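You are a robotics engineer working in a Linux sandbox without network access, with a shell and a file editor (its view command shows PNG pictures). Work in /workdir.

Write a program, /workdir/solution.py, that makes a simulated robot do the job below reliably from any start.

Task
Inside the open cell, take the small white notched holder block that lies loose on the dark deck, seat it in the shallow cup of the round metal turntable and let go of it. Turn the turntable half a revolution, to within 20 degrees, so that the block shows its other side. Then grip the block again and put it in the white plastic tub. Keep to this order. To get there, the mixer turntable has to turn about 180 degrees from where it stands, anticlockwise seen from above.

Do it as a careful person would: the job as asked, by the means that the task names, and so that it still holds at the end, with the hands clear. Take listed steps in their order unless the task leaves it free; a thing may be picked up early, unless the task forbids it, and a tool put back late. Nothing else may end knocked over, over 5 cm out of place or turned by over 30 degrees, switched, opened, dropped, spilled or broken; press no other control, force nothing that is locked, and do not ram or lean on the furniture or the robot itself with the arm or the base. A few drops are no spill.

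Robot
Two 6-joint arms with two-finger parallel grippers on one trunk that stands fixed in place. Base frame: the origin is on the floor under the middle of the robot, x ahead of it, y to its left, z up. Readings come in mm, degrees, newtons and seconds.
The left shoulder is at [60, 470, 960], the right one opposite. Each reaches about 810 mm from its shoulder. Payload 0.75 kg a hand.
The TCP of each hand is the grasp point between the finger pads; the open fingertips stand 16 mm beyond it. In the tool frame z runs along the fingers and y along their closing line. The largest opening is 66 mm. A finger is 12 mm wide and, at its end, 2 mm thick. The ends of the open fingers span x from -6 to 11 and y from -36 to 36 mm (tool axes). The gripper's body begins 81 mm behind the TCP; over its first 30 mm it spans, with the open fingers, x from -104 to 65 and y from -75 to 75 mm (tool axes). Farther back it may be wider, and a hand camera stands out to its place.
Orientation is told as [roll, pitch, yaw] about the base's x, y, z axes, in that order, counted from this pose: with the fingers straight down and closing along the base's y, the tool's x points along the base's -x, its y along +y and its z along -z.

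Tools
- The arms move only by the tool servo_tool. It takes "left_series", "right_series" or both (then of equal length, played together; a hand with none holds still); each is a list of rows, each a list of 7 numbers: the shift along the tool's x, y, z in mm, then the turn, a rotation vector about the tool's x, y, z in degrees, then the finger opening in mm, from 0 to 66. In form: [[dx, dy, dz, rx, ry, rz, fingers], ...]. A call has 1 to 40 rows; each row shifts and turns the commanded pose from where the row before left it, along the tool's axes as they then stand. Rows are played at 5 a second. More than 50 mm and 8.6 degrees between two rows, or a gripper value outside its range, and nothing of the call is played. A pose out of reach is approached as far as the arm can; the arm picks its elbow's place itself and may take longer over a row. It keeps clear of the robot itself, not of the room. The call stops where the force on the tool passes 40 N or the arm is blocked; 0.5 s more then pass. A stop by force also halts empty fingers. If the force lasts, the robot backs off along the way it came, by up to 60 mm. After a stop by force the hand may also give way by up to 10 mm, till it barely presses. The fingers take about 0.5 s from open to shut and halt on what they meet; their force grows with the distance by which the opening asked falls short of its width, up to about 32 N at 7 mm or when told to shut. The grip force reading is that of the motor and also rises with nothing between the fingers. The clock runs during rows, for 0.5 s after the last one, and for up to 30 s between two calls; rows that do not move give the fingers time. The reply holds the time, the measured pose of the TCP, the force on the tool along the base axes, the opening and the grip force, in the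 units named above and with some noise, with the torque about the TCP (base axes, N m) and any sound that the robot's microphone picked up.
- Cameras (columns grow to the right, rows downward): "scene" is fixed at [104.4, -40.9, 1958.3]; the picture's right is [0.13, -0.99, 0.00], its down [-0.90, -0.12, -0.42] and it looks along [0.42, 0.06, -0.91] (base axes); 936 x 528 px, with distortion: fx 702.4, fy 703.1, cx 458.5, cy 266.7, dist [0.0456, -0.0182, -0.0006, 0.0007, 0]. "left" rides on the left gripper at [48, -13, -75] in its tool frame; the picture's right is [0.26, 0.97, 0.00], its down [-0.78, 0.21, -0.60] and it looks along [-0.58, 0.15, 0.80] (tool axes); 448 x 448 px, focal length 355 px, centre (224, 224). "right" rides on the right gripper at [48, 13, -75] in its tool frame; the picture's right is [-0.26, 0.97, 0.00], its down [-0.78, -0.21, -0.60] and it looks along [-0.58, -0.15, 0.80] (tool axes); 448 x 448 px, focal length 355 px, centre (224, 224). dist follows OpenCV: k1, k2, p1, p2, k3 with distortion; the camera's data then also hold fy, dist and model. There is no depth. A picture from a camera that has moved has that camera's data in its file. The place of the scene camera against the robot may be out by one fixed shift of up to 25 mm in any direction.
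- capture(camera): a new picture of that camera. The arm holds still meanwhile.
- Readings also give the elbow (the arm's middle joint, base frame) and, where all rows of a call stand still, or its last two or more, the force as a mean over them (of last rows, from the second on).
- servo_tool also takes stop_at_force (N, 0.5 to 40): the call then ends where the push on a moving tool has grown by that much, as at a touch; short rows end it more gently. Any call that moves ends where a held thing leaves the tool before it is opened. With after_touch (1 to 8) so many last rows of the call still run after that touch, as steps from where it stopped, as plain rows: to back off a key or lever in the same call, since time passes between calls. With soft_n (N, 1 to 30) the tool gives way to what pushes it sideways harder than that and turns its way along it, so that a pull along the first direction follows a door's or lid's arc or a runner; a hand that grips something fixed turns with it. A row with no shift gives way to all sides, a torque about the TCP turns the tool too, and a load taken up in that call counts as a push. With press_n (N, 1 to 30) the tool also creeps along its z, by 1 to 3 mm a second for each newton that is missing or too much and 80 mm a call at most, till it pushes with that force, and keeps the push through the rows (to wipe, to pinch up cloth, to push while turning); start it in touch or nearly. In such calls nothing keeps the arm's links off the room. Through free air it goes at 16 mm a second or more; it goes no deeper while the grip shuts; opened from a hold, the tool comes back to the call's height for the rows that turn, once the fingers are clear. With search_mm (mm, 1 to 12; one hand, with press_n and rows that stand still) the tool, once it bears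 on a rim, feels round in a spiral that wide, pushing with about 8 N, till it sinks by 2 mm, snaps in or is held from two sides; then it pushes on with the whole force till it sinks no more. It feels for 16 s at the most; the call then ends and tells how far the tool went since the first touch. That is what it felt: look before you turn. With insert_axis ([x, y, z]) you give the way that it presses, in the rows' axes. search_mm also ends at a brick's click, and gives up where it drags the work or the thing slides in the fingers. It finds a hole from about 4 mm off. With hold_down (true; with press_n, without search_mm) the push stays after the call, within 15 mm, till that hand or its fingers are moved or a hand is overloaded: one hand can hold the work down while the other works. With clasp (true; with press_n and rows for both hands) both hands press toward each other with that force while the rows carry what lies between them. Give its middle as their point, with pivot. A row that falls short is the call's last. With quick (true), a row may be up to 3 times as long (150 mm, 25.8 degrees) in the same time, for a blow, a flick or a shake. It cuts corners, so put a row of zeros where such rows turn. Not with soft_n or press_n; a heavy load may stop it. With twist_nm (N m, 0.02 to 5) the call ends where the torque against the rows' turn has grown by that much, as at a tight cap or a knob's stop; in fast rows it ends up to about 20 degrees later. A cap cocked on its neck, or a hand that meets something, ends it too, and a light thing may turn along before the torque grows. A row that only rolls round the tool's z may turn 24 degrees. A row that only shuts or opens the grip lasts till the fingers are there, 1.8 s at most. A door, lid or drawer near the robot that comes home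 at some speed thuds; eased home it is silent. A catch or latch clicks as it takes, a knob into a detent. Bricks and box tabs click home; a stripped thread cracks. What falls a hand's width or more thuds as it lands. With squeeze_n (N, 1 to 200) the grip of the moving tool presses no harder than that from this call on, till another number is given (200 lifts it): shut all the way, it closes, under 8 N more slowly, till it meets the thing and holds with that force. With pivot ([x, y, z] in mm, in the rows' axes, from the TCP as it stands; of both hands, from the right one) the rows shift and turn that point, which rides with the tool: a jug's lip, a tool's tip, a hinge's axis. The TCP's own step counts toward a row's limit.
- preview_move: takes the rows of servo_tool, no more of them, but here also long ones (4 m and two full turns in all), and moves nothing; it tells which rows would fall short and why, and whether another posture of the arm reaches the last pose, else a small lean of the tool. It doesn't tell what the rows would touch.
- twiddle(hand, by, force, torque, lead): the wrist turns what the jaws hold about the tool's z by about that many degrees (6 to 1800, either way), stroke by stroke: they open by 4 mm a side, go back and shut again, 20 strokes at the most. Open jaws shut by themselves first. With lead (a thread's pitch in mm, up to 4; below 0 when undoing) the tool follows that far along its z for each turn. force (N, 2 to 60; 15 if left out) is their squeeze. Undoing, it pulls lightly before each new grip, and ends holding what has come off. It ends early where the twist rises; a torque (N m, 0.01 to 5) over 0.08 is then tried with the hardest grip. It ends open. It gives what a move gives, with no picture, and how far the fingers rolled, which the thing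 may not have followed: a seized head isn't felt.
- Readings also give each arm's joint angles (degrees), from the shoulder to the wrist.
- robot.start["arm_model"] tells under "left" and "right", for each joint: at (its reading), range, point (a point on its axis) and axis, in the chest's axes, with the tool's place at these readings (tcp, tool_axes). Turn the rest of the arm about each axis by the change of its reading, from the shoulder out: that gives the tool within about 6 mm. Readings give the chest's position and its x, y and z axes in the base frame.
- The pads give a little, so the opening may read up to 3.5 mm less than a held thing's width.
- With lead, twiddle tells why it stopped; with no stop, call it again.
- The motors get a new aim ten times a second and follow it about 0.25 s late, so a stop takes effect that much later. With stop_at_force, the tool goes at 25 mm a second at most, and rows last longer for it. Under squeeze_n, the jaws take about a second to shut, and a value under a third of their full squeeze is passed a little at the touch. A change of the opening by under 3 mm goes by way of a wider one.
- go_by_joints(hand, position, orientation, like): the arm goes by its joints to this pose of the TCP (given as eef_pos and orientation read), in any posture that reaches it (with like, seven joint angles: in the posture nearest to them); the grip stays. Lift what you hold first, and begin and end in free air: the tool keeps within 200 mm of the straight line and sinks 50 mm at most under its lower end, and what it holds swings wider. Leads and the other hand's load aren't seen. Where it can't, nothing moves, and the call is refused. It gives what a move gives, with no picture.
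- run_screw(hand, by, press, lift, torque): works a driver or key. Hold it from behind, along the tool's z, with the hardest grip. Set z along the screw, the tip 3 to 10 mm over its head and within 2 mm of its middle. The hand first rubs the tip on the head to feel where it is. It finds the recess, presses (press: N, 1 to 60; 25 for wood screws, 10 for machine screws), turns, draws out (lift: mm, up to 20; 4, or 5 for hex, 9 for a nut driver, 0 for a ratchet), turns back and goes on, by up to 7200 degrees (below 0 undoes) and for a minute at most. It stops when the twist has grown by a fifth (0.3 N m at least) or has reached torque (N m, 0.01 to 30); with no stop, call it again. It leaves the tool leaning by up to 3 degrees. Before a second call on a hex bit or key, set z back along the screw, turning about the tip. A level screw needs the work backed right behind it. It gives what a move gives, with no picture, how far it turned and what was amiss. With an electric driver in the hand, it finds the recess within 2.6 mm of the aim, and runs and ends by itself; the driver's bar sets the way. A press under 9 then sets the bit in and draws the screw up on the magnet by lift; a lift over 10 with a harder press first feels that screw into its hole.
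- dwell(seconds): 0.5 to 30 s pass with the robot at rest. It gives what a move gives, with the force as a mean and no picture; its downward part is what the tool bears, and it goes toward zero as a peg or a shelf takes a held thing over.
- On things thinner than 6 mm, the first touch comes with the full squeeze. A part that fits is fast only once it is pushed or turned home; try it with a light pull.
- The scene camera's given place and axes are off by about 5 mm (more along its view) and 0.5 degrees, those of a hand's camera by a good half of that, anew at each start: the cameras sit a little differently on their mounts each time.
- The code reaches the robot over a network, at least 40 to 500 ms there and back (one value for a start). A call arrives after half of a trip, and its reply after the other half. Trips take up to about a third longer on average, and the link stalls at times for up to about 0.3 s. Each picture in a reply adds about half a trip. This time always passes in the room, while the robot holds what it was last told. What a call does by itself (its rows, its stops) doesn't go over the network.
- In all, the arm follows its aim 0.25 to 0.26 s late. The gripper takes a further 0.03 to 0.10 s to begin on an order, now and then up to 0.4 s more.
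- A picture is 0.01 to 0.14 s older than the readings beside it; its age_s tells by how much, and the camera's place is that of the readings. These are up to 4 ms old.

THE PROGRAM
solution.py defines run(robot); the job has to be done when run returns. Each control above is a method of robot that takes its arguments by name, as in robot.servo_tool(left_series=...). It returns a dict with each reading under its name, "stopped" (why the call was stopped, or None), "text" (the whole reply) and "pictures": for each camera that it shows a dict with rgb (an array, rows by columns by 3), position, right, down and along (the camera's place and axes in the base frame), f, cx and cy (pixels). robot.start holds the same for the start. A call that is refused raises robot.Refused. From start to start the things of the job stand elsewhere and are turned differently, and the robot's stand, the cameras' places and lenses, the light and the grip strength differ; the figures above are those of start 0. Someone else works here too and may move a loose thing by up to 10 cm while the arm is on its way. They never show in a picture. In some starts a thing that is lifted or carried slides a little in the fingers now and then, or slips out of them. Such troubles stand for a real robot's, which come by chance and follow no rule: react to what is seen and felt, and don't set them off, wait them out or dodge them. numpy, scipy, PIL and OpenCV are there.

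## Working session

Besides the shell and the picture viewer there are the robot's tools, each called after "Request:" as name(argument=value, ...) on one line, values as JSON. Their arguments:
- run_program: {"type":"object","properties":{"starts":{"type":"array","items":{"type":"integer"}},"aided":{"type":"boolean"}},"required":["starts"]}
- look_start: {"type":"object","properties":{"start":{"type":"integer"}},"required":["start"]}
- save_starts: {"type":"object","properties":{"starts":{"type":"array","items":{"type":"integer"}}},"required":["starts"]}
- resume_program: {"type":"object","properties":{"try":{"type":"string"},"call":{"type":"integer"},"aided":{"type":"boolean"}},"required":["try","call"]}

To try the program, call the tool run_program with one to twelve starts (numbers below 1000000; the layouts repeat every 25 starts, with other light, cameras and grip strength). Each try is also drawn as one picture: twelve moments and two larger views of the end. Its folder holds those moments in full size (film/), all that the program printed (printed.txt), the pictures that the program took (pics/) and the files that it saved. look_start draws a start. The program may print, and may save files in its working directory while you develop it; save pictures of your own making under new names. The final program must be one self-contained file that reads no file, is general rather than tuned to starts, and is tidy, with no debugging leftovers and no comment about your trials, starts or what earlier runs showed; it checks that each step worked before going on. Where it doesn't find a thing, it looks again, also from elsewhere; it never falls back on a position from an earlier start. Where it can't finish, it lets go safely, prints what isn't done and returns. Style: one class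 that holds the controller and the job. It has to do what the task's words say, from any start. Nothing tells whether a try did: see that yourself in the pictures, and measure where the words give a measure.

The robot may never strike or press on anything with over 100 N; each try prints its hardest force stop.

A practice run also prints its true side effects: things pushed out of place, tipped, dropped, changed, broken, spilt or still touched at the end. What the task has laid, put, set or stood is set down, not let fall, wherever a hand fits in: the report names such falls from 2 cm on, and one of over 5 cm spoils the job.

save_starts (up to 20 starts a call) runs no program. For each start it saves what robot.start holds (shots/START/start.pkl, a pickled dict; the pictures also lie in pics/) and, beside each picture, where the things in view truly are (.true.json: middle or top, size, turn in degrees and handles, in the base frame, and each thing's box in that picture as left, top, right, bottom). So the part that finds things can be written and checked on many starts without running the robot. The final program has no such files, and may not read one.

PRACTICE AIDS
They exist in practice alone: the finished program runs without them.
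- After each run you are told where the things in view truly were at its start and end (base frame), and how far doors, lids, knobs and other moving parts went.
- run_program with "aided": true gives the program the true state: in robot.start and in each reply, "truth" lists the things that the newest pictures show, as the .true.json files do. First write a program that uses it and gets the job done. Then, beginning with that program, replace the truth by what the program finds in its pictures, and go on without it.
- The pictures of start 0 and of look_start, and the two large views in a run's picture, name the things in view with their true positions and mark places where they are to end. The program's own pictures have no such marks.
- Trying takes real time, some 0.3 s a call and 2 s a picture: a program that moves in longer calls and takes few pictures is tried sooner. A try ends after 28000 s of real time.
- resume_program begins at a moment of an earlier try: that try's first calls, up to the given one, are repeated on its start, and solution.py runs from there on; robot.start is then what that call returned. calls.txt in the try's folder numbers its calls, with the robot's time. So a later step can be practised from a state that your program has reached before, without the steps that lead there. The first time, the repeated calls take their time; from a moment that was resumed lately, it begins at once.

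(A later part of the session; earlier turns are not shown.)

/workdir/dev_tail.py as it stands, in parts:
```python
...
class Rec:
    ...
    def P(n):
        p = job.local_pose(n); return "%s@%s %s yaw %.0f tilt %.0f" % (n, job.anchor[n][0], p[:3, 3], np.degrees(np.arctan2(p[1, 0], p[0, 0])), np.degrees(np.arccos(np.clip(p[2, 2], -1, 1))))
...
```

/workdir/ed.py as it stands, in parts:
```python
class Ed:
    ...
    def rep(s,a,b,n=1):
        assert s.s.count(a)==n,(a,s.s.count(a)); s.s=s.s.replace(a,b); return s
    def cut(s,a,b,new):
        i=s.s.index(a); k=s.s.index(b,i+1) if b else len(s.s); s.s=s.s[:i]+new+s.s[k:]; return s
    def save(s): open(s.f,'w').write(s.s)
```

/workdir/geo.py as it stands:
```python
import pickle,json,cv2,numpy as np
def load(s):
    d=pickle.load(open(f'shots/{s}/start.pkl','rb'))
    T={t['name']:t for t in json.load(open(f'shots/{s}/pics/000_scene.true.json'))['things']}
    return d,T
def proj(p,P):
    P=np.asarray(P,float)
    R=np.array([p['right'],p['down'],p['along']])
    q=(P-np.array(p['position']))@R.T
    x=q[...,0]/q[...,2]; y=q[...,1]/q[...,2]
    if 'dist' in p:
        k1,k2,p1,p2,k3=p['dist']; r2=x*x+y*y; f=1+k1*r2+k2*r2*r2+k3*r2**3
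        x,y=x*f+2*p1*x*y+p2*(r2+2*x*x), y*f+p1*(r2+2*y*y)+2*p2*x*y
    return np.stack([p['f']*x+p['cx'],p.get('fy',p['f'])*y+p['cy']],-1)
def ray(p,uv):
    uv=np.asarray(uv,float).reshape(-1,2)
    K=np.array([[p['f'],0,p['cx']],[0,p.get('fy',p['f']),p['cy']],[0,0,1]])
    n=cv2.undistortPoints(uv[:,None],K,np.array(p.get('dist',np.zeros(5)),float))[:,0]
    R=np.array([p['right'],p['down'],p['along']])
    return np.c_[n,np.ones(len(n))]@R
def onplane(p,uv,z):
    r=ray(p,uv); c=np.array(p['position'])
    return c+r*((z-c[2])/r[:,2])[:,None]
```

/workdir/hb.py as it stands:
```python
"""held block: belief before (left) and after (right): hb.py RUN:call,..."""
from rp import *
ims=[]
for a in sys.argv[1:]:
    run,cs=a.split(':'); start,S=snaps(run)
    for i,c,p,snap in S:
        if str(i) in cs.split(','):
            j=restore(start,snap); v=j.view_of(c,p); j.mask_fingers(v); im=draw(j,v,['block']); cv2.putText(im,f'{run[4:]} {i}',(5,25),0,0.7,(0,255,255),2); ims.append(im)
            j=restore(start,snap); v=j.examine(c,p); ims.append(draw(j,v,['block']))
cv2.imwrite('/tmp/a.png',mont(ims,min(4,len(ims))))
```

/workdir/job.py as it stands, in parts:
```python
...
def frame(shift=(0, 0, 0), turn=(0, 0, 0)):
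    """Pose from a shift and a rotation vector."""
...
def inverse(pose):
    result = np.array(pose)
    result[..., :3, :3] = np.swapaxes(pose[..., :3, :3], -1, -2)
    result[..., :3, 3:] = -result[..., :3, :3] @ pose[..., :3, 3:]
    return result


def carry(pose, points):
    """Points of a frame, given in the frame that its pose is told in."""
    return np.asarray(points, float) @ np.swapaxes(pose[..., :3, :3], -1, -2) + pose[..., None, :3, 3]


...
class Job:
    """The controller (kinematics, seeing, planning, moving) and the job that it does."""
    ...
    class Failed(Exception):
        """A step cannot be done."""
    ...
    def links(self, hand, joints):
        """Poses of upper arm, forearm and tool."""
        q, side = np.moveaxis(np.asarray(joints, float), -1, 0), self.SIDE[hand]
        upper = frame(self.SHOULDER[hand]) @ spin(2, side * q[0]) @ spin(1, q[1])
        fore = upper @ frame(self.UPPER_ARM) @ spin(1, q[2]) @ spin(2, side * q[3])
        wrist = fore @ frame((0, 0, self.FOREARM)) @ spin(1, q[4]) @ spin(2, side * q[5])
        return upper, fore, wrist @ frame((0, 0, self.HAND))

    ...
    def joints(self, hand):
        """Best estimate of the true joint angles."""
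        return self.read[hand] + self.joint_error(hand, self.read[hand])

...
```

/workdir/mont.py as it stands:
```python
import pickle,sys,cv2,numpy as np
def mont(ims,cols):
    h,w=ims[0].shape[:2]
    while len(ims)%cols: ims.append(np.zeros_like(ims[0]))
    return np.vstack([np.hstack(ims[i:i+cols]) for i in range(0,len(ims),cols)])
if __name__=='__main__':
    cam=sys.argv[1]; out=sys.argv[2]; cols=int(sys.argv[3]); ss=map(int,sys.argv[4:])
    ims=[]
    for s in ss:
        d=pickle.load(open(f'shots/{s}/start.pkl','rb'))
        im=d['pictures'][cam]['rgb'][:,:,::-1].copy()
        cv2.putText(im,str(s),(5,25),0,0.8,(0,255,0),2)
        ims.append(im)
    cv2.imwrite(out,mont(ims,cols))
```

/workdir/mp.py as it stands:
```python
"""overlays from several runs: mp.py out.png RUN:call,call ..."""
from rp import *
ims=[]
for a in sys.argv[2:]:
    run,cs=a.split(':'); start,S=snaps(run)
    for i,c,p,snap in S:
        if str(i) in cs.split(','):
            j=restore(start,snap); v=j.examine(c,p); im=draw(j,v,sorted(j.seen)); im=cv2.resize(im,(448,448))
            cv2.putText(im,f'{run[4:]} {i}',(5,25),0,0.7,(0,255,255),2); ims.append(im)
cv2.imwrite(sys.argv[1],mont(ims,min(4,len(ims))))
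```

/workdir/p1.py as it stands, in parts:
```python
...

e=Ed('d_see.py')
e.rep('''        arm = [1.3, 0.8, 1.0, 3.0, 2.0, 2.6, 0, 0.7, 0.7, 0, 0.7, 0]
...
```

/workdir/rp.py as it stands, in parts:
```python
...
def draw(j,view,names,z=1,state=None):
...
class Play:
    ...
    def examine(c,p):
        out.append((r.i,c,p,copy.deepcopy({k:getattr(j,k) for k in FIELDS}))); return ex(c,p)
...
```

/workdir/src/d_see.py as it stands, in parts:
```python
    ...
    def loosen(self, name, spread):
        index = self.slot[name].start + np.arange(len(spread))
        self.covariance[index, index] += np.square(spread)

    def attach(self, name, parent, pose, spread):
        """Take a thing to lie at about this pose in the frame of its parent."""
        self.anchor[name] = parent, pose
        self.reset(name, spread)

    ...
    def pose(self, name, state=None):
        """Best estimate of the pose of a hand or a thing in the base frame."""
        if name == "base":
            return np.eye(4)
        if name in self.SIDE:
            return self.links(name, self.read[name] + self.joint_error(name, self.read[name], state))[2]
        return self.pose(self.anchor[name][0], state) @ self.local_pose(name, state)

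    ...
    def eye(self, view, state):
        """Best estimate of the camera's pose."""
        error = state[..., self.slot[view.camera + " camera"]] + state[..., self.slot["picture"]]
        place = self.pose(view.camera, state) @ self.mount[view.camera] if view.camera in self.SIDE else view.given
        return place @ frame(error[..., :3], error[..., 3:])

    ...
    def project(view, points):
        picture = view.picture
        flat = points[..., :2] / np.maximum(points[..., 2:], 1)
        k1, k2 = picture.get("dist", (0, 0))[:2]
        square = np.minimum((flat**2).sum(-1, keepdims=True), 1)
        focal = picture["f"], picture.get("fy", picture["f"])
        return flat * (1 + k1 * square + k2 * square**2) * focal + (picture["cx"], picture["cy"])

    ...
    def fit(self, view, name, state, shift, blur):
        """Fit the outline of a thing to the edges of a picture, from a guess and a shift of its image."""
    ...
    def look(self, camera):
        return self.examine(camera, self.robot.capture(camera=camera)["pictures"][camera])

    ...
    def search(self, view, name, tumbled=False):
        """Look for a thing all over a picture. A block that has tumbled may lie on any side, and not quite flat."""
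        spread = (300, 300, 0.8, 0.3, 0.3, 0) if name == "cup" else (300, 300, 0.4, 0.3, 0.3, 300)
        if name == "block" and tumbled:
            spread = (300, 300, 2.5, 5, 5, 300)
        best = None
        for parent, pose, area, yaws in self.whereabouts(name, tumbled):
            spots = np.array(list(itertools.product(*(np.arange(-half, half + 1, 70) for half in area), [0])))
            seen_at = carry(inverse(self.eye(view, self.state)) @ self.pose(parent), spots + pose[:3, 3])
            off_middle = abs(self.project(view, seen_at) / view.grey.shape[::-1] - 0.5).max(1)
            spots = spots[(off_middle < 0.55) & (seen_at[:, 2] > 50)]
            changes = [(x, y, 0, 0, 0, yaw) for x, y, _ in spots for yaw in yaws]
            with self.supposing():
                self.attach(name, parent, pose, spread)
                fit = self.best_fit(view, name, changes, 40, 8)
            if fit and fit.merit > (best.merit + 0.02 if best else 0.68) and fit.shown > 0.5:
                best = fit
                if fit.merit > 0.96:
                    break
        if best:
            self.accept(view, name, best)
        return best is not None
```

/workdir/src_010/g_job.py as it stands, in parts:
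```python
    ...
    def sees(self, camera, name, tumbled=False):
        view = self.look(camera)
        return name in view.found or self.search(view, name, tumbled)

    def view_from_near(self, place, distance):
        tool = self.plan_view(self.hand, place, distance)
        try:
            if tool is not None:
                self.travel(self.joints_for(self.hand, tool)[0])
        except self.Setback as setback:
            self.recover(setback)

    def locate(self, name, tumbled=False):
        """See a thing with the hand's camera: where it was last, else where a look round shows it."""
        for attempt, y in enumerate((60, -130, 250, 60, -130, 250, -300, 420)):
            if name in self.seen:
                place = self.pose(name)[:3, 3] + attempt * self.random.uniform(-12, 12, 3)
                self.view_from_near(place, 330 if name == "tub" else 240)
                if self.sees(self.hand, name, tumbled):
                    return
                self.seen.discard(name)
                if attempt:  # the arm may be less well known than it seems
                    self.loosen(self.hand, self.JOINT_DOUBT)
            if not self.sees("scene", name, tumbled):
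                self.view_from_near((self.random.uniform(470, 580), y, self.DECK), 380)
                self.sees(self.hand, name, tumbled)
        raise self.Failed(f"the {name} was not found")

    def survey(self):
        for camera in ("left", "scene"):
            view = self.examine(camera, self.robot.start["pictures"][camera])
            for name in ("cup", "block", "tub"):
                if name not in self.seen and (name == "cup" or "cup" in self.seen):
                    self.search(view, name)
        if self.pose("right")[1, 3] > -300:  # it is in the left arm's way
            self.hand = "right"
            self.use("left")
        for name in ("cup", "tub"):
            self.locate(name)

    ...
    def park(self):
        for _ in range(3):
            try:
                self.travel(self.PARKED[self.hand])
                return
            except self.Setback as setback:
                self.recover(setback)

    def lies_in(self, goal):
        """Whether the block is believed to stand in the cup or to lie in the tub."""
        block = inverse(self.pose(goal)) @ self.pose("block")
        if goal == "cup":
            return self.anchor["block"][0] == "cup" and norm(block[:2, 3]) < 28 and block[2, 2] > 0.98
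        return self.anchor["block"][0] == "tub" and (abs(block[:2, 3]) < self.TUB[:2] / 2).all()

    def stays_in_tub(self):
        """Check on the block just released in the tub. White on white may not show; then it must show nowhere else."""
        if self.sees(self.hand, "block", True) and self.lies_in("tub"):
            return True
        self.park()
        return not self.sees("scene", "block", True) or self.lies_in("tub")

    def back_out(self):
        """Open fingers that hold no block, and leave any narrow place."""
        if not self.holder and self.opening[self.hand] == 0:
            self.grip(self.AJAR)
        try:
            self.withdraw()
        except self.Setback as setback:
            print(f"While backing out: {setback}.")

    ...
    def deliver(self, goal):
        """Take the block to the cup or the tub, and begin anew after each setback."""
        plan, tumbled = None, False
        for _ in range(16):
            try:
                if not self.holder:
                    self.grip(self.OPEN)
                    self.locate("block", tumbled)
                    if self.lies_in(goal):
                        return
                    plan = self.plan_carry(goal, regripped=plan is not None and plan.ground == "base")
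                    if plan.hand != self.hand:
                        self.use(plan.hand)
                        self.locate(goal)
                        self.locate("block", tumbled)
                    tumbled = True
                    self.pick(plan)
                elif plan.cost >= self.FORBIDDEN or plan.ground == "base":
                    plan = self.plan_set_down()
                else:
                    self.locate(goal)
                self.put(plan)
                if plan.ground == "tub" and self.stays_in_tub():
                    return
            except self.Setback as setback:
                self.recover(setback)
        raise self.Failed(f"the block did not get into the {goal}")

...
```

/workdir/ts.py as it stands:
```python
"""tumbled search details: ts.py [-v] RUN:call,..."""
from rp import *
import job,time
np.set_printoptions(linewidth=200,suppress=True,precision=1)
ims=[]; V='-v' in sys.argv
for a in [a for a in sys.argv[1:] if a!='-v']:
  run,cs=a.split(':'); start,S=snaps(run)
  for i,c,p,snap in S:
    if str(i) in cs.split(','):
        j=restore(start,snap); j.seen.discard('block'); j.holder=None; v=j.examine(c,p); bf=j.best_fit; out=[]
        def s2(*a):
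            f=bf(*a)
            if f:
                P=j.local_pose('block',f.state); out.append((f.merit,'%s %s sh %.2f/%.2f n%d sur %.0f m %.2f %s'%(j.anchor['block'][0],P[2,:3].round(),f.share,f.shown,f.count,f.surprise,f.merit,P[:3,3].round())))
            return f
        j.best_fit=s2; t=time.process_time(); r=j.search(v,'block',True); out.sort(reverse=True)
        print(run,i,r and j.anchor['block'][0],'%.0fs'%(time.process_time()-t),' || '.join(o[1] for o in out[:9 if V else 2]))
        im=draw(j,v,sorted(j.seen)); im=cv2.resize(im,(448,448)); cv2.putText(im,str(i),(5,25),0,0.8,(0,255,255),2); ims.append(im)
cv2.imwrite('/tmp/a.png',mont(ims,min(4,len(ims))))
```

View /tmp/a.png

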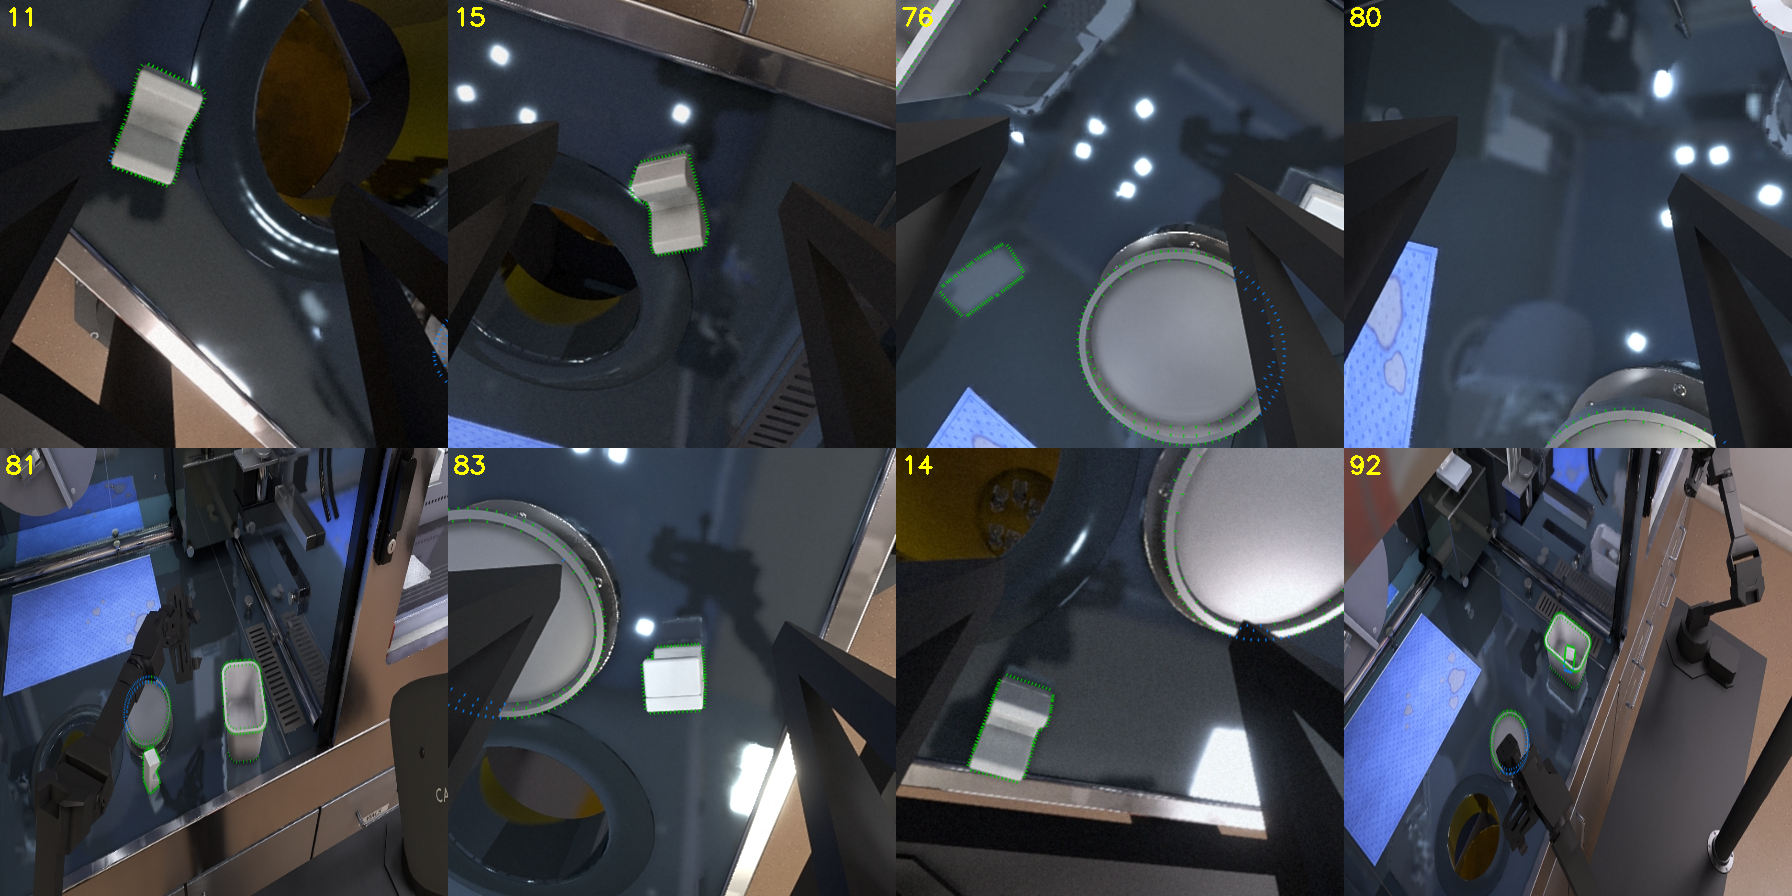

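```bash
cd /workdir; python3 - <<'E'
from ed import Ed
e=Ed('d_see.py')
e.rep('''            if fit and fit.merit > (best.merit + 0.02 if best else 0.68) and fit.shown > 0.5:
''','''                if not fit or fit.shown < 0.5 or (abs(fit.state[self.slot[name]][:2]) > np.add(area, 45)).any():
                    continue
            least = 0.8 if (name, parent) == ("block", "base") else 0.68  # on the dark deck the block shows well
            if fit.merit > max(least, best.merit + 0.02 if best else 0):
''')
e.rep('''                if not fit or fit.shown < 0.5 or (abs(fit.state[self.slot[name]][:2]) > np.add(area, 45)).any():
                    continue
''','''            if not fit or fit.shown < 0.5 or (abs(fit.state[self.slot[name]][:2]) > np.add(area, 45)).any():
                continue
''')
e.save()
e=Ed('g_job.py')
e.cut('    def locate(','    def survey','''    def locate(self, name, tumbled=False):
        """See a thing with the hand's camera where it is believed to be. Whatever a search finds is seen again."""
        for attempt, y in enumerate((60, -130, 250) * 3 + (-300, 420, 60)):
            if name in self.seen:
                place = self.pose(name)[:3, 3] + min(attempt, 3) * self.random.uniform(-12, 12, 3)
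                self.view_from_near(place, 330 if name == "tub" else 240)
                view = self.look(self.hand)
                if name in view.found:
                    return
                self.seen.discard(name)
                if attempt > 1:  # the arm may be less well known than it seems
                    self.loosen(self.hand, self.JOINT_DOUBT)
                if self.search(view, name, tumbled):
                    continue
            if not self.sees("scene", name, tumbled):
                self.view_from_near((self.random.uniform(470, 580), y, self.DECK), 380)
                self.sees(self.hand, name, tumbled)
        raise self.Failed(f"the {name} was not found")

''')
e.cut('    def stays_in_tub(','    def back_out','''    def nowhere_but_in_tub(self):
        """White on white is hard to see. So check, with the arm out of the way, that the block shows nowhere else."""
        self.park()
        self.seen.discard("block")
        return not self.sees("scene", "block", tumbled=True) or self.lies_in("tub")

''')
e.rep('''                    if self.lies_in(goal):
                        return
''','''                    if self.lies_in(goal) and (goal == "cup" or self.nowhere_but_in_tub()):
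                        return
''')
e.rep('''                if plan.ground == "tub" and self.stays_in_tub():
                    return
''','''                if plan.ground == "tub" and ("block" in self.look(self.hand).found or self.nowhere_but_in_tub()):
                    return
''')
e.save()
E
python3 mk.py >/dev/null; cat t9.py; (python3 t9.py 0 > /tmp/e1.txt 2>&1 & python3 t9.py 1 > /tmp/e2.txt 2>&1; wait); cat /tmp/e1.txt /tmp/e2.txt | cut -c1-160
```

```text
from off import *
import sys
A=Job.accept
def acc(s,v,n,f): s.last=getattr(s,'last',{}); s.last[n]=f; A(s,v,n,f)
Job.accept=acc
def tell(j,v,n,T):
    if n not in v.found: return f'{n}:-'
    t=T[{'cup':'mixer cup','block':'large syringe holder','tub':'plastic tub'}[n]]; P=j.pose(n); f=j.last[n]
    e=P[:2,3]-t.get('centre',t.get('top'))[:2]; y=wrap(np.degrees(np.arctan2(P[1,0],P[0,0]))-t['yaw'],180) if n!='cup' else 0
    return f'{n[0]}({e[0]:.0f},{e[1]:.0f},{y:.0f}) {f.share:.2f}/{f.shown:.1f}'
for s in range(int(sys.argv[1]),40,2):
    d,T=load(s); j=Job(SimpleNamespace(start=d)); out=[]; t0=time.process_time()
    for c in ('left','scene'):
        v=j.examine(c,d['pictures'][c])
        for n in ('cup','block','tub'):
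            if n not in j.seen and (n=='cup' or 'cup' in j.seen) and not (n=='tub' and c=='left'): j.search(v,n)
        out.append(c[0].upper()+' '+' '.join(tell(j,v,n,T) for n in ('cup','block','tub') if not (n=='tub' and c=='left')))
    print(s,' | '.join(out),'%.1fs'%(time.process_time()-t0),flush=True)
0 L c(-17,-3,0) 0.97/1.0 b(-19,-5,0) 0.93/1.0 | S c(-18,-6,0) 0.94/1.0 b(-19,-6,-0) 1.00/0.2 t(-18,-5,-0) 0.96/1.0 14.9s
2 L c(-0,-9,0) 0.99/1.0 b(-0,-4,-2) 0.92/1.0 | S c(1,-1,0) 0.97/1.0 b(-0,-1,-0) 0.94/0.9 t(0,-3,0) 0.89/0.6 14.3s
4 L c(-1,-4,0) 0.93/0.7 b(-0,-3,-1) 0.94/1.0 | S c(-2,-3,0) 0.93/0.6 b(-2,-3,-1) 0.68/0.7 t(-3,-3,-0) 0.96/1.0 14.8s
6 L c(-5,1,0) 0.97/1.0 b(-6,1,0) 1.00/1.0 | S c(-4,4,0) 0.90/1.0 b(-6,3,1) 0.99/1.0 t(-3,6,-0) 0.71/1.0 15.5s
8 L c(5,8,0) 0.96/0.7 b(2,6,1) 0.99/1.0 | S c(3,6,0) 0.87/0.8 b(1,6,-0) 1.00/1.0 t(1,5,0) 0.97/1.0 13.8s
10 L c(-10,-11,0) 0.96/1.0 b(-9,-7,-2) 1.00/1.0 | S c(-3,1,0) 0.91/1.0 b(-3,1,-0) 0.98/1.0 t(-3,1,0) 0.93/1.0 10.4s
12 L c(12,23,0) 0.90/0.6 block:- | S c(5,12,0) 0.81/0.8 block:- t(5,12,-0) 0.98/1.0 22.0s
14 L c(2,-3,0) 0.99/1.0 block:- | S c(1,-3,0) 0.90/0.8 b(-1,-3,-1) 0.99/1.0 t(1,-3,-0) 0.97/1.0 23.4s
16 L c(-12,-8,0) 0.96/1.0 b(-12,-13,3) 0.90/0.8 | S c(-15,-10,0) 0.98/0.4 b(-16,-10,0) 1.00/0.7 t(-15,-10,-0) 0.99/1.0 11.3s
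18 L c(6,4,0) 0.96/1.0 b(4,3,0) 1.00/1.0 | S c(6,4,0) 0.94/1.0 b(3,2,0) 0.98/1.0 t(8,4,1) 0.72/1.0 14.3s
20 L c(-2,15,0) 0.98/1.0 b(-3,8,3) 1.00/1.0 | S c(-4,3,0) 0.93/1.0 b(-5,2,0) 0.91/1.0 t(-3,1,1) 0.93/1.0 11.5s
22 L c(-2,2,0) 0.94/1.0 b(-5,-1,2) 0.94/1.0 | S c(-5,-5,0) 0.96/0.7 b(-6,-5,0) 0.99/1.0 t(-7,-5,0) 0.95/1.0 13.3s
24 L c(-0,3,0) 0.97/1.0 b(-1,3,-1) 0.98/1.0 | S c(1,8,0) 0.93/1.0 b(-1,6,0) 0.87/1.0 t(3,6,0) 0.99/1.0 13.2s
26 L c(-9,6,0) 0.97/1.0 b(-13,3,1) 1.00/1.0 | S c(-9,1,0) 0.93/1.0 b(-10,1,0) 1.00/1.0 tub:- 14.7s
28 L c(4,4,0) 0.94/1.0 b(3,3,1) 0.99/1.0 | S c(2,1,0) 0.75/0.5 b(1,1,0) 1.00/0.6 t(1,0,1) 0.87/0.6 14.3s
30 L c(1,-24,0) 0.97/1.0 b(6,-13,-6) 1.00/1.0 | S c(10,3,0) 0.92/1.0 b(9,5,-1) 0.89/1.0 t(6,3,-1) 0.87/1.0 11.9s
32 L c(-8,4,0) 0.95/0.9 b(-11,-3,5) 1.00/1.0 | S c(-13,-6,0) 0.95/1.0 b(-15,-8,1) 0.89/1.0 tub:- 13.9s
34 L c(-12,8,0) 0.97/1.0 b(-15,-6,5) 1.00/1.0 | S c(-9,-8,0) 0.93/1.0 b(-10,-9,0) 0.91/1.0 t(-9,-10,0) 0.95/1.0 11.8s
36 L c(-5,-11,0) 0.96/1.0 block:- | S c(-4,-3,0) 0.94/1.0 b(-4,-4,0) 0.98/1.0 t(-4,-3,0) 0.97/1.0 23.6s
38 L c(1,24,0) 0.98/1.0 b(-1,10,5) 1.00/1.0 | S c(-5,4,0) 0.92/1.0 b(-6,3,1) 1.00/0.3 t(-5,4,-0) 0.99/1.0 13.4s
1 L c(-9,7,0) 0.94/0.6 b(-12,5,1) 0.99/1.0 | S c(-11,2,0) 0.93/0.9 b(-11,2,0) 0.97/0.8 t(-12,2,-0) 0.99/1.0 12.6s
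3 L c(5,4,0) 0.97/1.0 b(3,3,1) 0.94/1.0 | S c(3,1,0) 0.93/0.8 b(2,1,0) 0.99/1.0 t(4,-0,1) 0.87/0.6 14.5s
5 L c(-3,-26,0) 0.91/0.6 b(3,-16,-6) 1.00/1.0 | S c(2,-15,0) 0.93/0.8 block:- t(3,-16,0) 0.98/0.9 13.3s
7 L c(-18,6,0) 0.97/1.0 b(-20,-1,4) 1.00/1.0 | S c(-19,-6,0) 0.90/1.0 b(-20,-6,0) 0.88/1.0 t(-20,-7,-0) 0.84/0.8 12.7s
9 L c(-11,4,0) 0.95/1.0 b(-14,-8,4) 1.00/1.0 | S c(-13,-4,0) 0.98/0.9 b(-14,-7,1) 0.90/1.0 t(-11,-7,1) 0.98/0.6 14.0s
11 L c(-4,-11,0) 0.96/1.0 block:- | S c(-2,-2,0) 0.95/1.0 b(-4,-3,0) 0.99/1.0 t(-2,-3,1) 0.85/0.9 21.4s
13 L c(-1,23,0) 0.97/1.0 b(-3,8,5) 0.92/1.0 | S c(-4,6,0) 0.97/0.9 b(-7,2,2) 0.74/0.8 t(-6,6,-0) 0.98/1.0 14.6s
15 L c(3,13,0) 0.90/0.5 b(1,6,3) 0.95/1.0 | S c(-1,5,0) 0.99/0.7 b(-3,5,0) 1.00/1.0 t(-2,5,-0) 0.97/1.0 15.4s
17 L c(-2,-6,0) 0.99/0.5 b(4,-1,-3) 1.00/1.0 | S c(4,6,0) 0.91/1.0 b(3,7,0) 0.88/1.0 t(2,5,-1) 0.99/1.0 13.8s
19 L c(-7,-14,0) 0.97/1.0 b(-4,-8,-3) 0.97/1.0 | S c(-3,-1,0) 0.95/1.0 b(-4,-1,-0) 1.00/1.0 t(-3,-2,-0) 0.97/1.0 11.1s
21 L cup:- block:- | S c(-3,4,0) 0.97/0.7 b(-5,3,1) 1.00/1.0 t(-2,3,1) 0.96/1.0 17.9s
23 L c(2,2,0) 0.98/0.8 b(5,5,-1) 1.00/1.0 | S c(4,7,0) 0.94/0.9 b(4,8,-0) 0.93/1.0 t(1,6,0) 0.96/0.8 15.0s
25 L c(-16,-5,0) 0.97/1.0 b(-18,-7,0) 0.98/1.0 | S c(-16,-6,0) 0.69/0.6 b(-17,-6,-0) 0.89/1.0 t(-16,-7,-0) 0.99/1.0 15.5s
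27 L c(-2,-7,0) 0.97/1.0 b(-3,-2,-2) 1.00/1.0 | S c(-1,1,0) 0.90/1.0 b(-2,1,-0) 0.91/1.0 t(-4,0,-0) 0.92/1.0 15.1s
29 L c(-2,-4,0) 0.95/0.8 b(-2,-3,-1) 0.94/1.0 | S c(1,0,0) 0.76/0.6 b(-1,-1,0) 0.85/0.9 tub:- 14.3s
31 L c(-5,1,0) 0.97/1.0 b(-7,1,1) 1.00/1.0 | S c(-6,1,0) 0.94/0.7 b(-8,1,0) 0.88/0.6 tub:- 14.3s
33 L c(4,7,0) 0.93/0.8 b(1,5,0) 1.00/1.0 | S c(3,3,0) 0.92/0.7 b(3,4,-1) 0.97/1.0 t(1,2,-0) 0.98/0.6 16.0s
35 L c(-7,-12,0) 0.99/1.0 b(-6,-9,-2) 1.00/1.0 | S c(-3,2,0) 0.91/1.0 b(-4,2,-0) 0.90/1.0 t(-3,2,0) 0.97/1.0 14.5s
37 L c(11,21,0) 0.99/1.0 b(10,16,2) 0.89/1.0 | S c(7,9,0) 0.82/1.0 b(6,8,0) 0.83/1.0 t(7,9,0) 1.00/1.0 16.4s
39 L c(3,-3,0) 0.97/1.0 b(3,-3,-0) 1.00/0.6 | S c(3,1,0) 0.83/1.0 b(3,0,-0) 1.00/1.0 t(2,-0,-0) 0.97/1.0 16.0s
```

```bash
cd /workdir; cat > /tmp/q.py <<'E'
import sys; sys.path.insert(0,'/workdir')
from off import *
import rp
ims=[]
for s in (26,29,31,32):
    d,T=load(s); j=Job(SimpleNamespace(start=d))
    v=j.examine('left',d['pictures']['left']); j.search(v,'cup'); j.search(v,'block')
    v=j.examine('scene',d['pictures']['scene']); bf=j.best_fit
    def s2(*a):
        f=bf(*a); print(s,f and (f.share,f.shown,f.merit,f.state[j.slot['tub']]),T['plastic tub']['centre'],j.pose('cup')[:3,3]); return f
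    j.best_fit=s2; j.search(v,'tub')
    t=T['plastic tub']; j.attach('tub','base',frame([*t['centre'][:2],900],(0,0,t['yaw'])),[0]*6)
    ims.append(rp.draw(j,v,['tub','cup']))
cv2.imwrite('/tmp/a.png',mont(ims,2))
E
python3 /tmp/q.py
```

```text
26 None [547.0, -6.0, 944.0] [582.93 185.08 932.02]
29 (np.float64(0.6335078534031413), np.float64(1.0), np.float64(0.6212762070753726), array([  -8.42, -368.35,    0.05,   -0.09,   -0.1 ,    1.24])) [511.0, -25.0, 944.0] [542.71 134.47 931.93]
31 (np.float64(0.9583333333333334), np.float64(0.3711340206185567), np.float64(0.8223360396480773), array([-130.38, -248.84,    0.01,    0.04,   -0.01,   91.63])) [462.0, -63.0, 944.0] [585.81 185.01 931.96]
32 None [497.0, -81.0, 944.0] [529.27 127.54 931.94]
```

View /tmp/a.png

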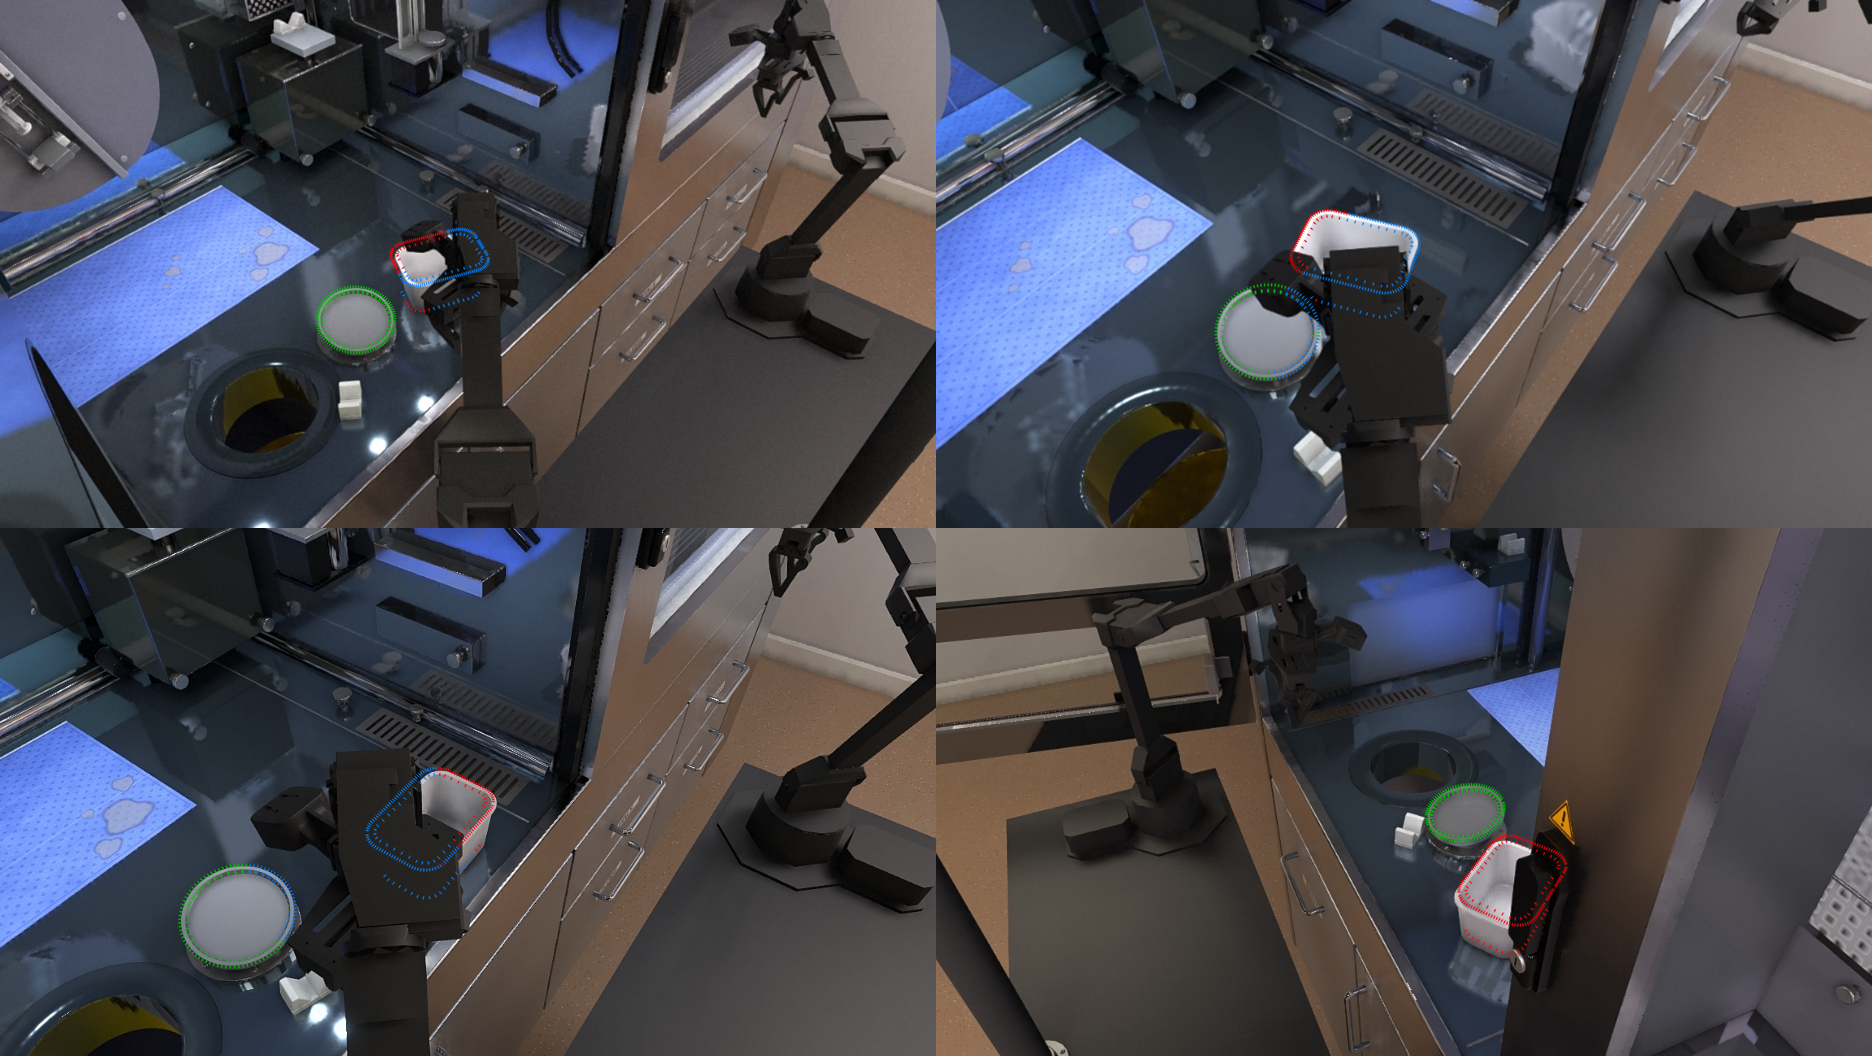

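```bash
cd /workdir
cat > /tmp/q.py <<'E'
import sys; sys.path.insert(0,'/workdir')
from off import *
ims=[]
for s,h in ((26,'left'),(31,'left'),(17,'right')):
    d,T=load(s); j=Job(SimpleNamespace(start=d))
    v=j.examine('left',d['pictures']['left']); j.search(v,'cup'); j.search(v,'block')
    v=j.examine('scene',d['pictures']['scene']); z=3
    im=cv2.resize(np.clip((v.picture['rgb'][:,:,::-1]/255.)**0.6*255,0,255).astype(np.uint8),None,fx=z,fy=z,interpolation=cv2.INTER_CUBIC)
    U,F,_=j.links(h,j.joints(h)); P=lambda M,p:(j.project(v,carry(inverse(j.eye(v,j.state))@M,p))+.5)*z
    for t in range(-40,341,40):
        for y,c in ((20,(0,255,0)),(40,(0,255,255)),(50,(0,0,255))):
            for p in P(F,[(0,y,t),(0,-y,t)]): cv2.circle(im,tuple(p.astype(int).tolist()),3,c,-1)
        cv2.putText(im,str(t),tuple(P(F,[(0,0,t)])[0].astype(int).tolist()),0,0.5,(255,255,255),1)
    c=P(F,[(0,0,130)])[0].astype(int); im=cv2.copyMakeBorder(im,600,600,600,600,0); ims.append(im[c[1]:c[1]+1100,c[0]+300:c[0]+900])
cv2.imwrite('/tmp/a.png',mont(ims,3))
E
python3 /tmp/q.py
```

```text
Traceback (most recent call last):
  File "/tmp/q.py", line 15, in <module>
    cv2.imwrite('/tmp/a.png',mont(ims,3))
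                             ~~~~^^^^^^^
  File "/workdir/mont.py", line 5, in mont
    return np.vstack([np.hstack(ims[i:i+cols]) for i in range(0,len(ims),cols)])
                      ~~~~~~~~~^^^^^^^^^^^^^^^
ValueError: all the input array dimensions except for the concatenation axis must match exactly, but along dimension 0, the array at index 0 has size 1100 and the array at index 1 has size 1099
```

View /tmp/a.png

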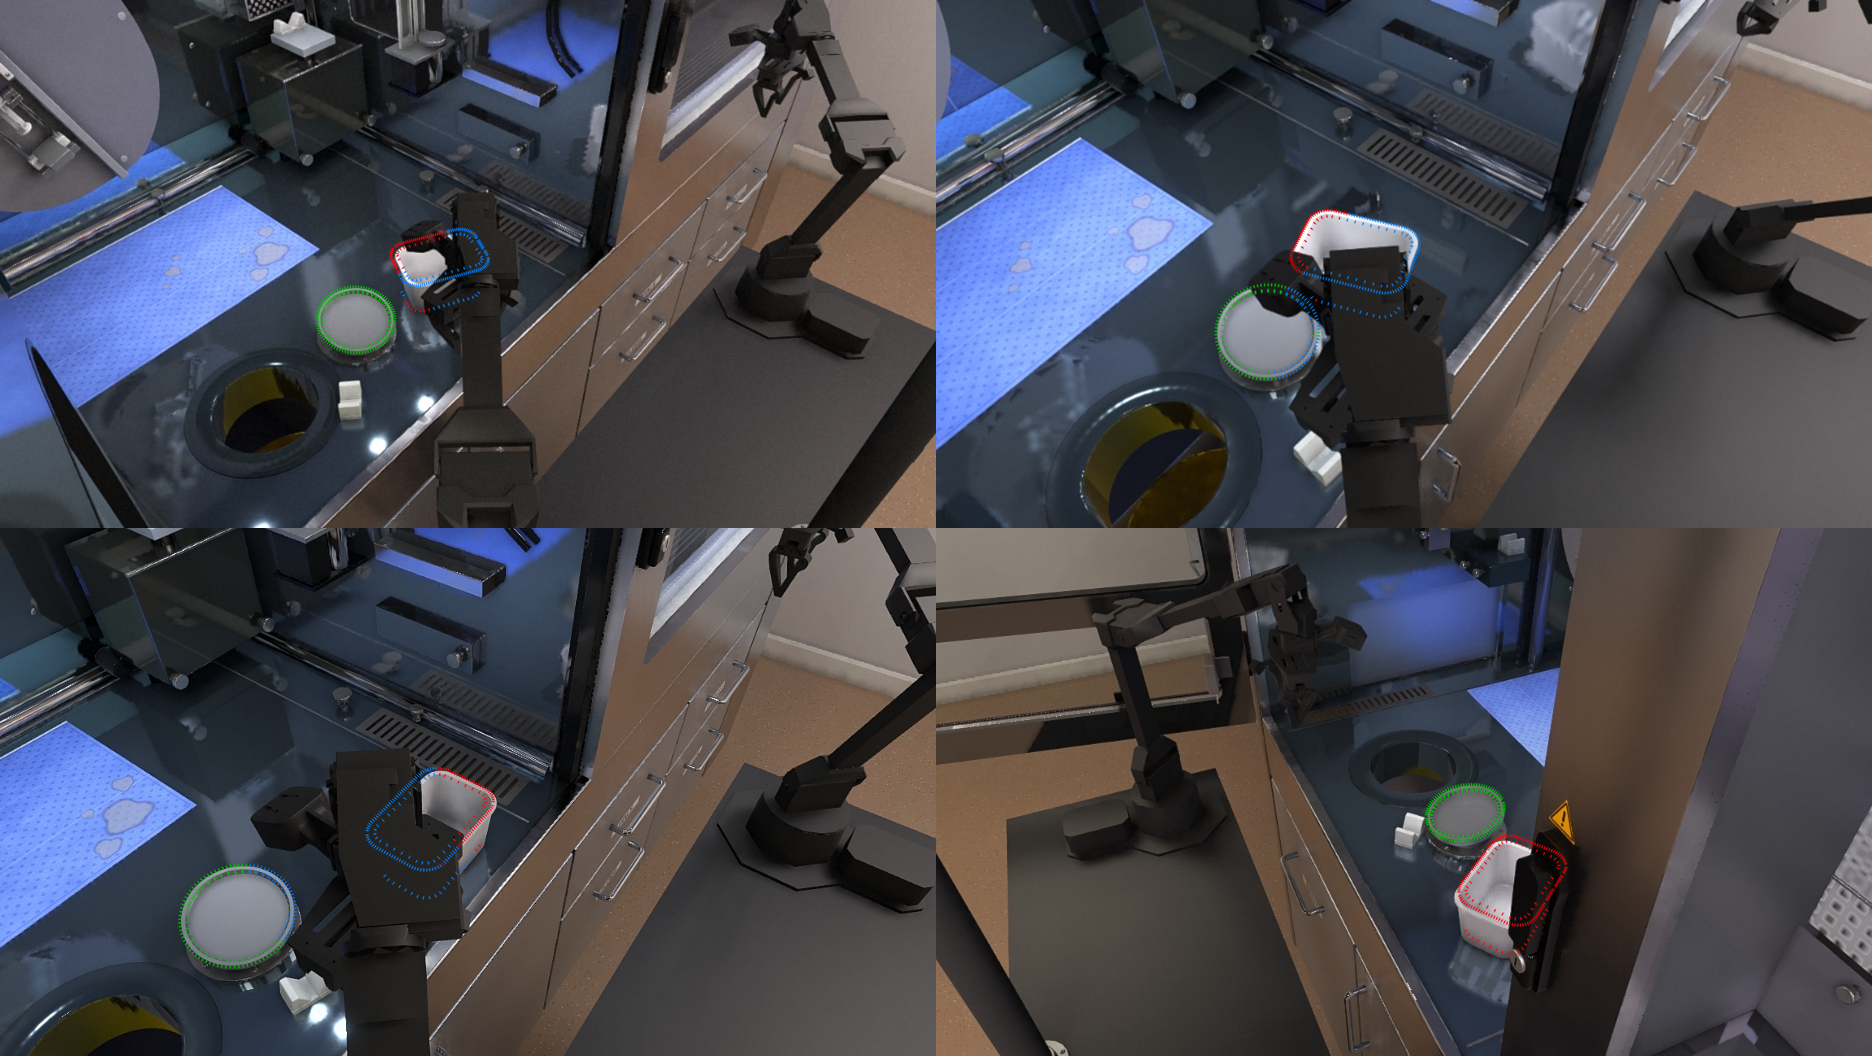

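```bash
cd /workdir; sed -i 's/ims.append(im\[c\[1\]:c\[1\]+1100,c\[0\]+300:c\[0\]+900\])/ims.append(cv2.resize(im[c[1]+100:c[1]+1000,c[0]+350:c[0]+850],(500,900)))/' /tmp/q.py; python3 /tmp/q.py && echo ok
```

```text
Traceback (most recent call last):
  File "/tmp/q.py", line 14, in <module>
    c=P(F,[(0,0,130)])[0].astype(int); im=cv2.copyMakeBorder(im,600,600,600,600,0); ims.append(cv2.resize(im[c[1]+100:c[1]+1000,c[0]+350:c[0]+850],(500,900)))
                                                                                               ~~~~~~~~~~^^^^^^^^^^^^^^^^^^^^^^^^^^^^^^^^^^^^^^^^^^^^^^^^^^^^
cv2.error: OpenCV(4.12.0) /io/opencv/modules/imgproc/src/resize.cpp:4208: error: (-215:Assertion failed) !ssize.empty() in function 'resize'
```

View /tmp/a.png

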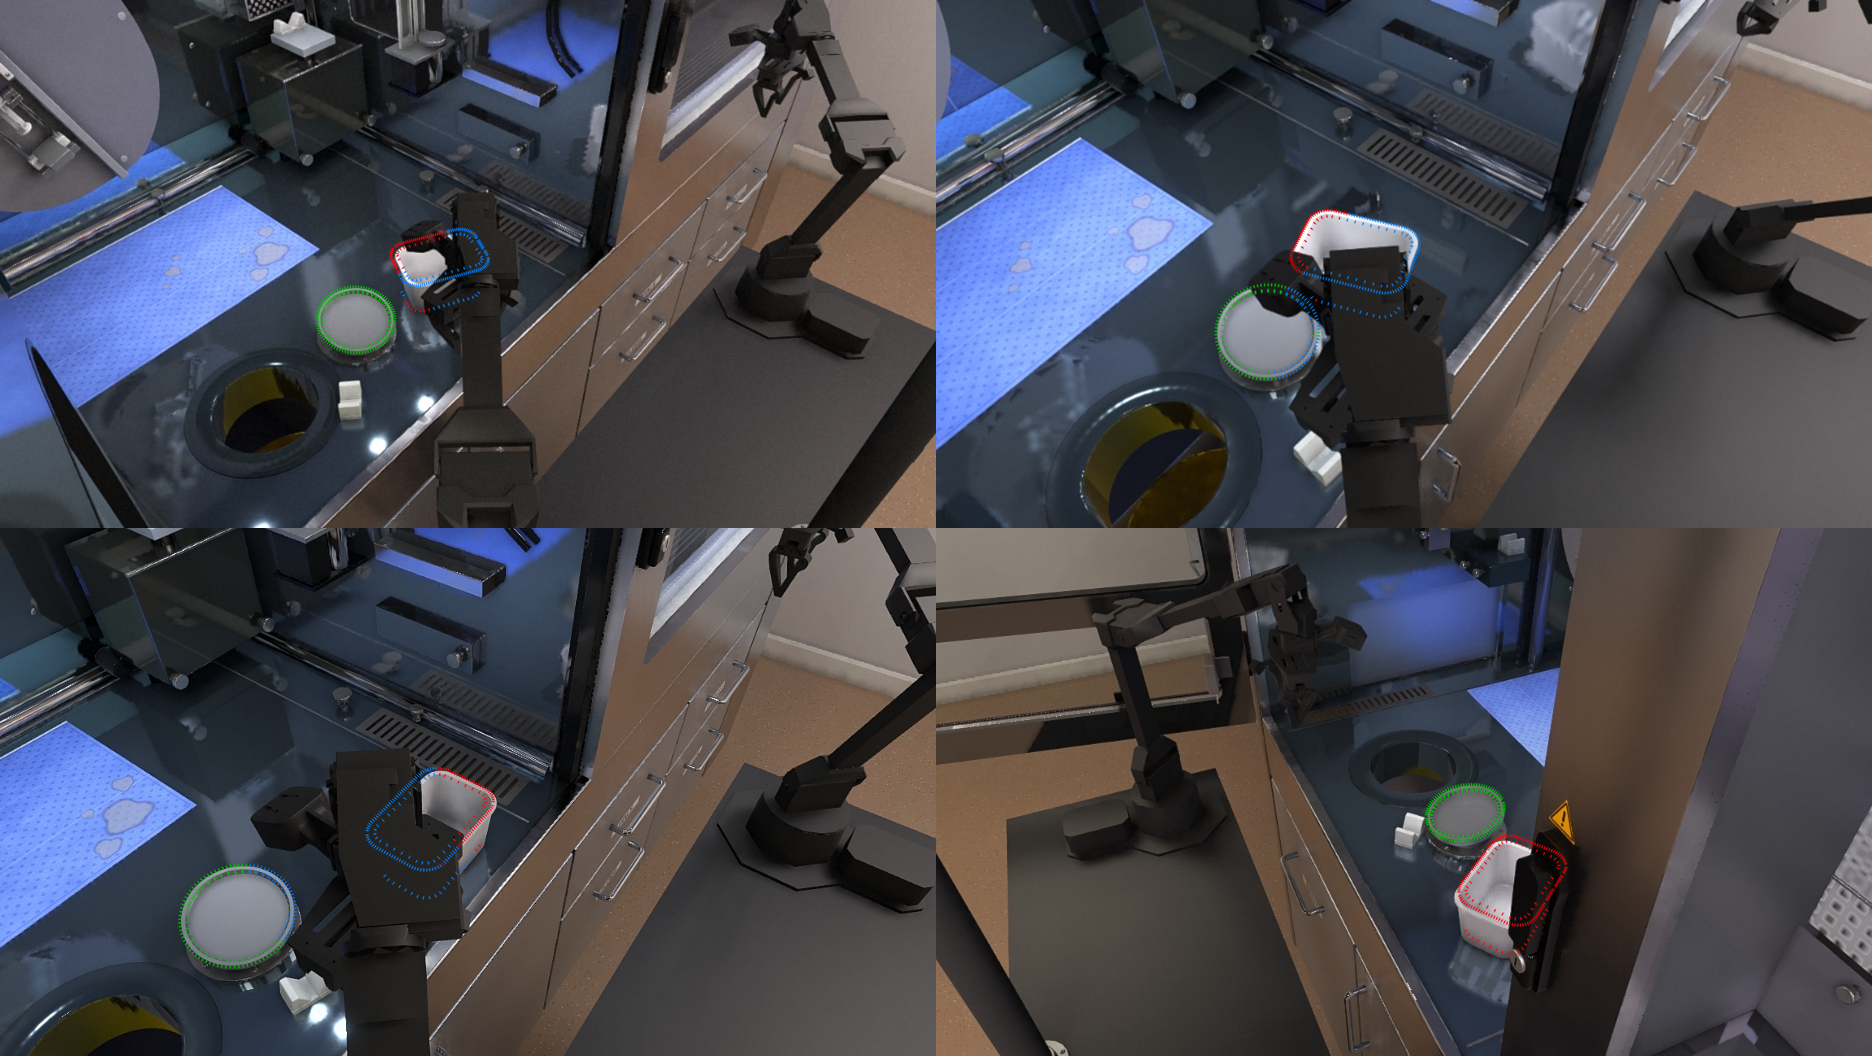

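```bash
cd /workdir; sed -i "s/((26,'left'),(31,'left'),(17,'right'))/((26,'left'),(26,'right'))/" /tmp/q.py; python3 /tmp/q.py && echo ok
```

```text
ok
```

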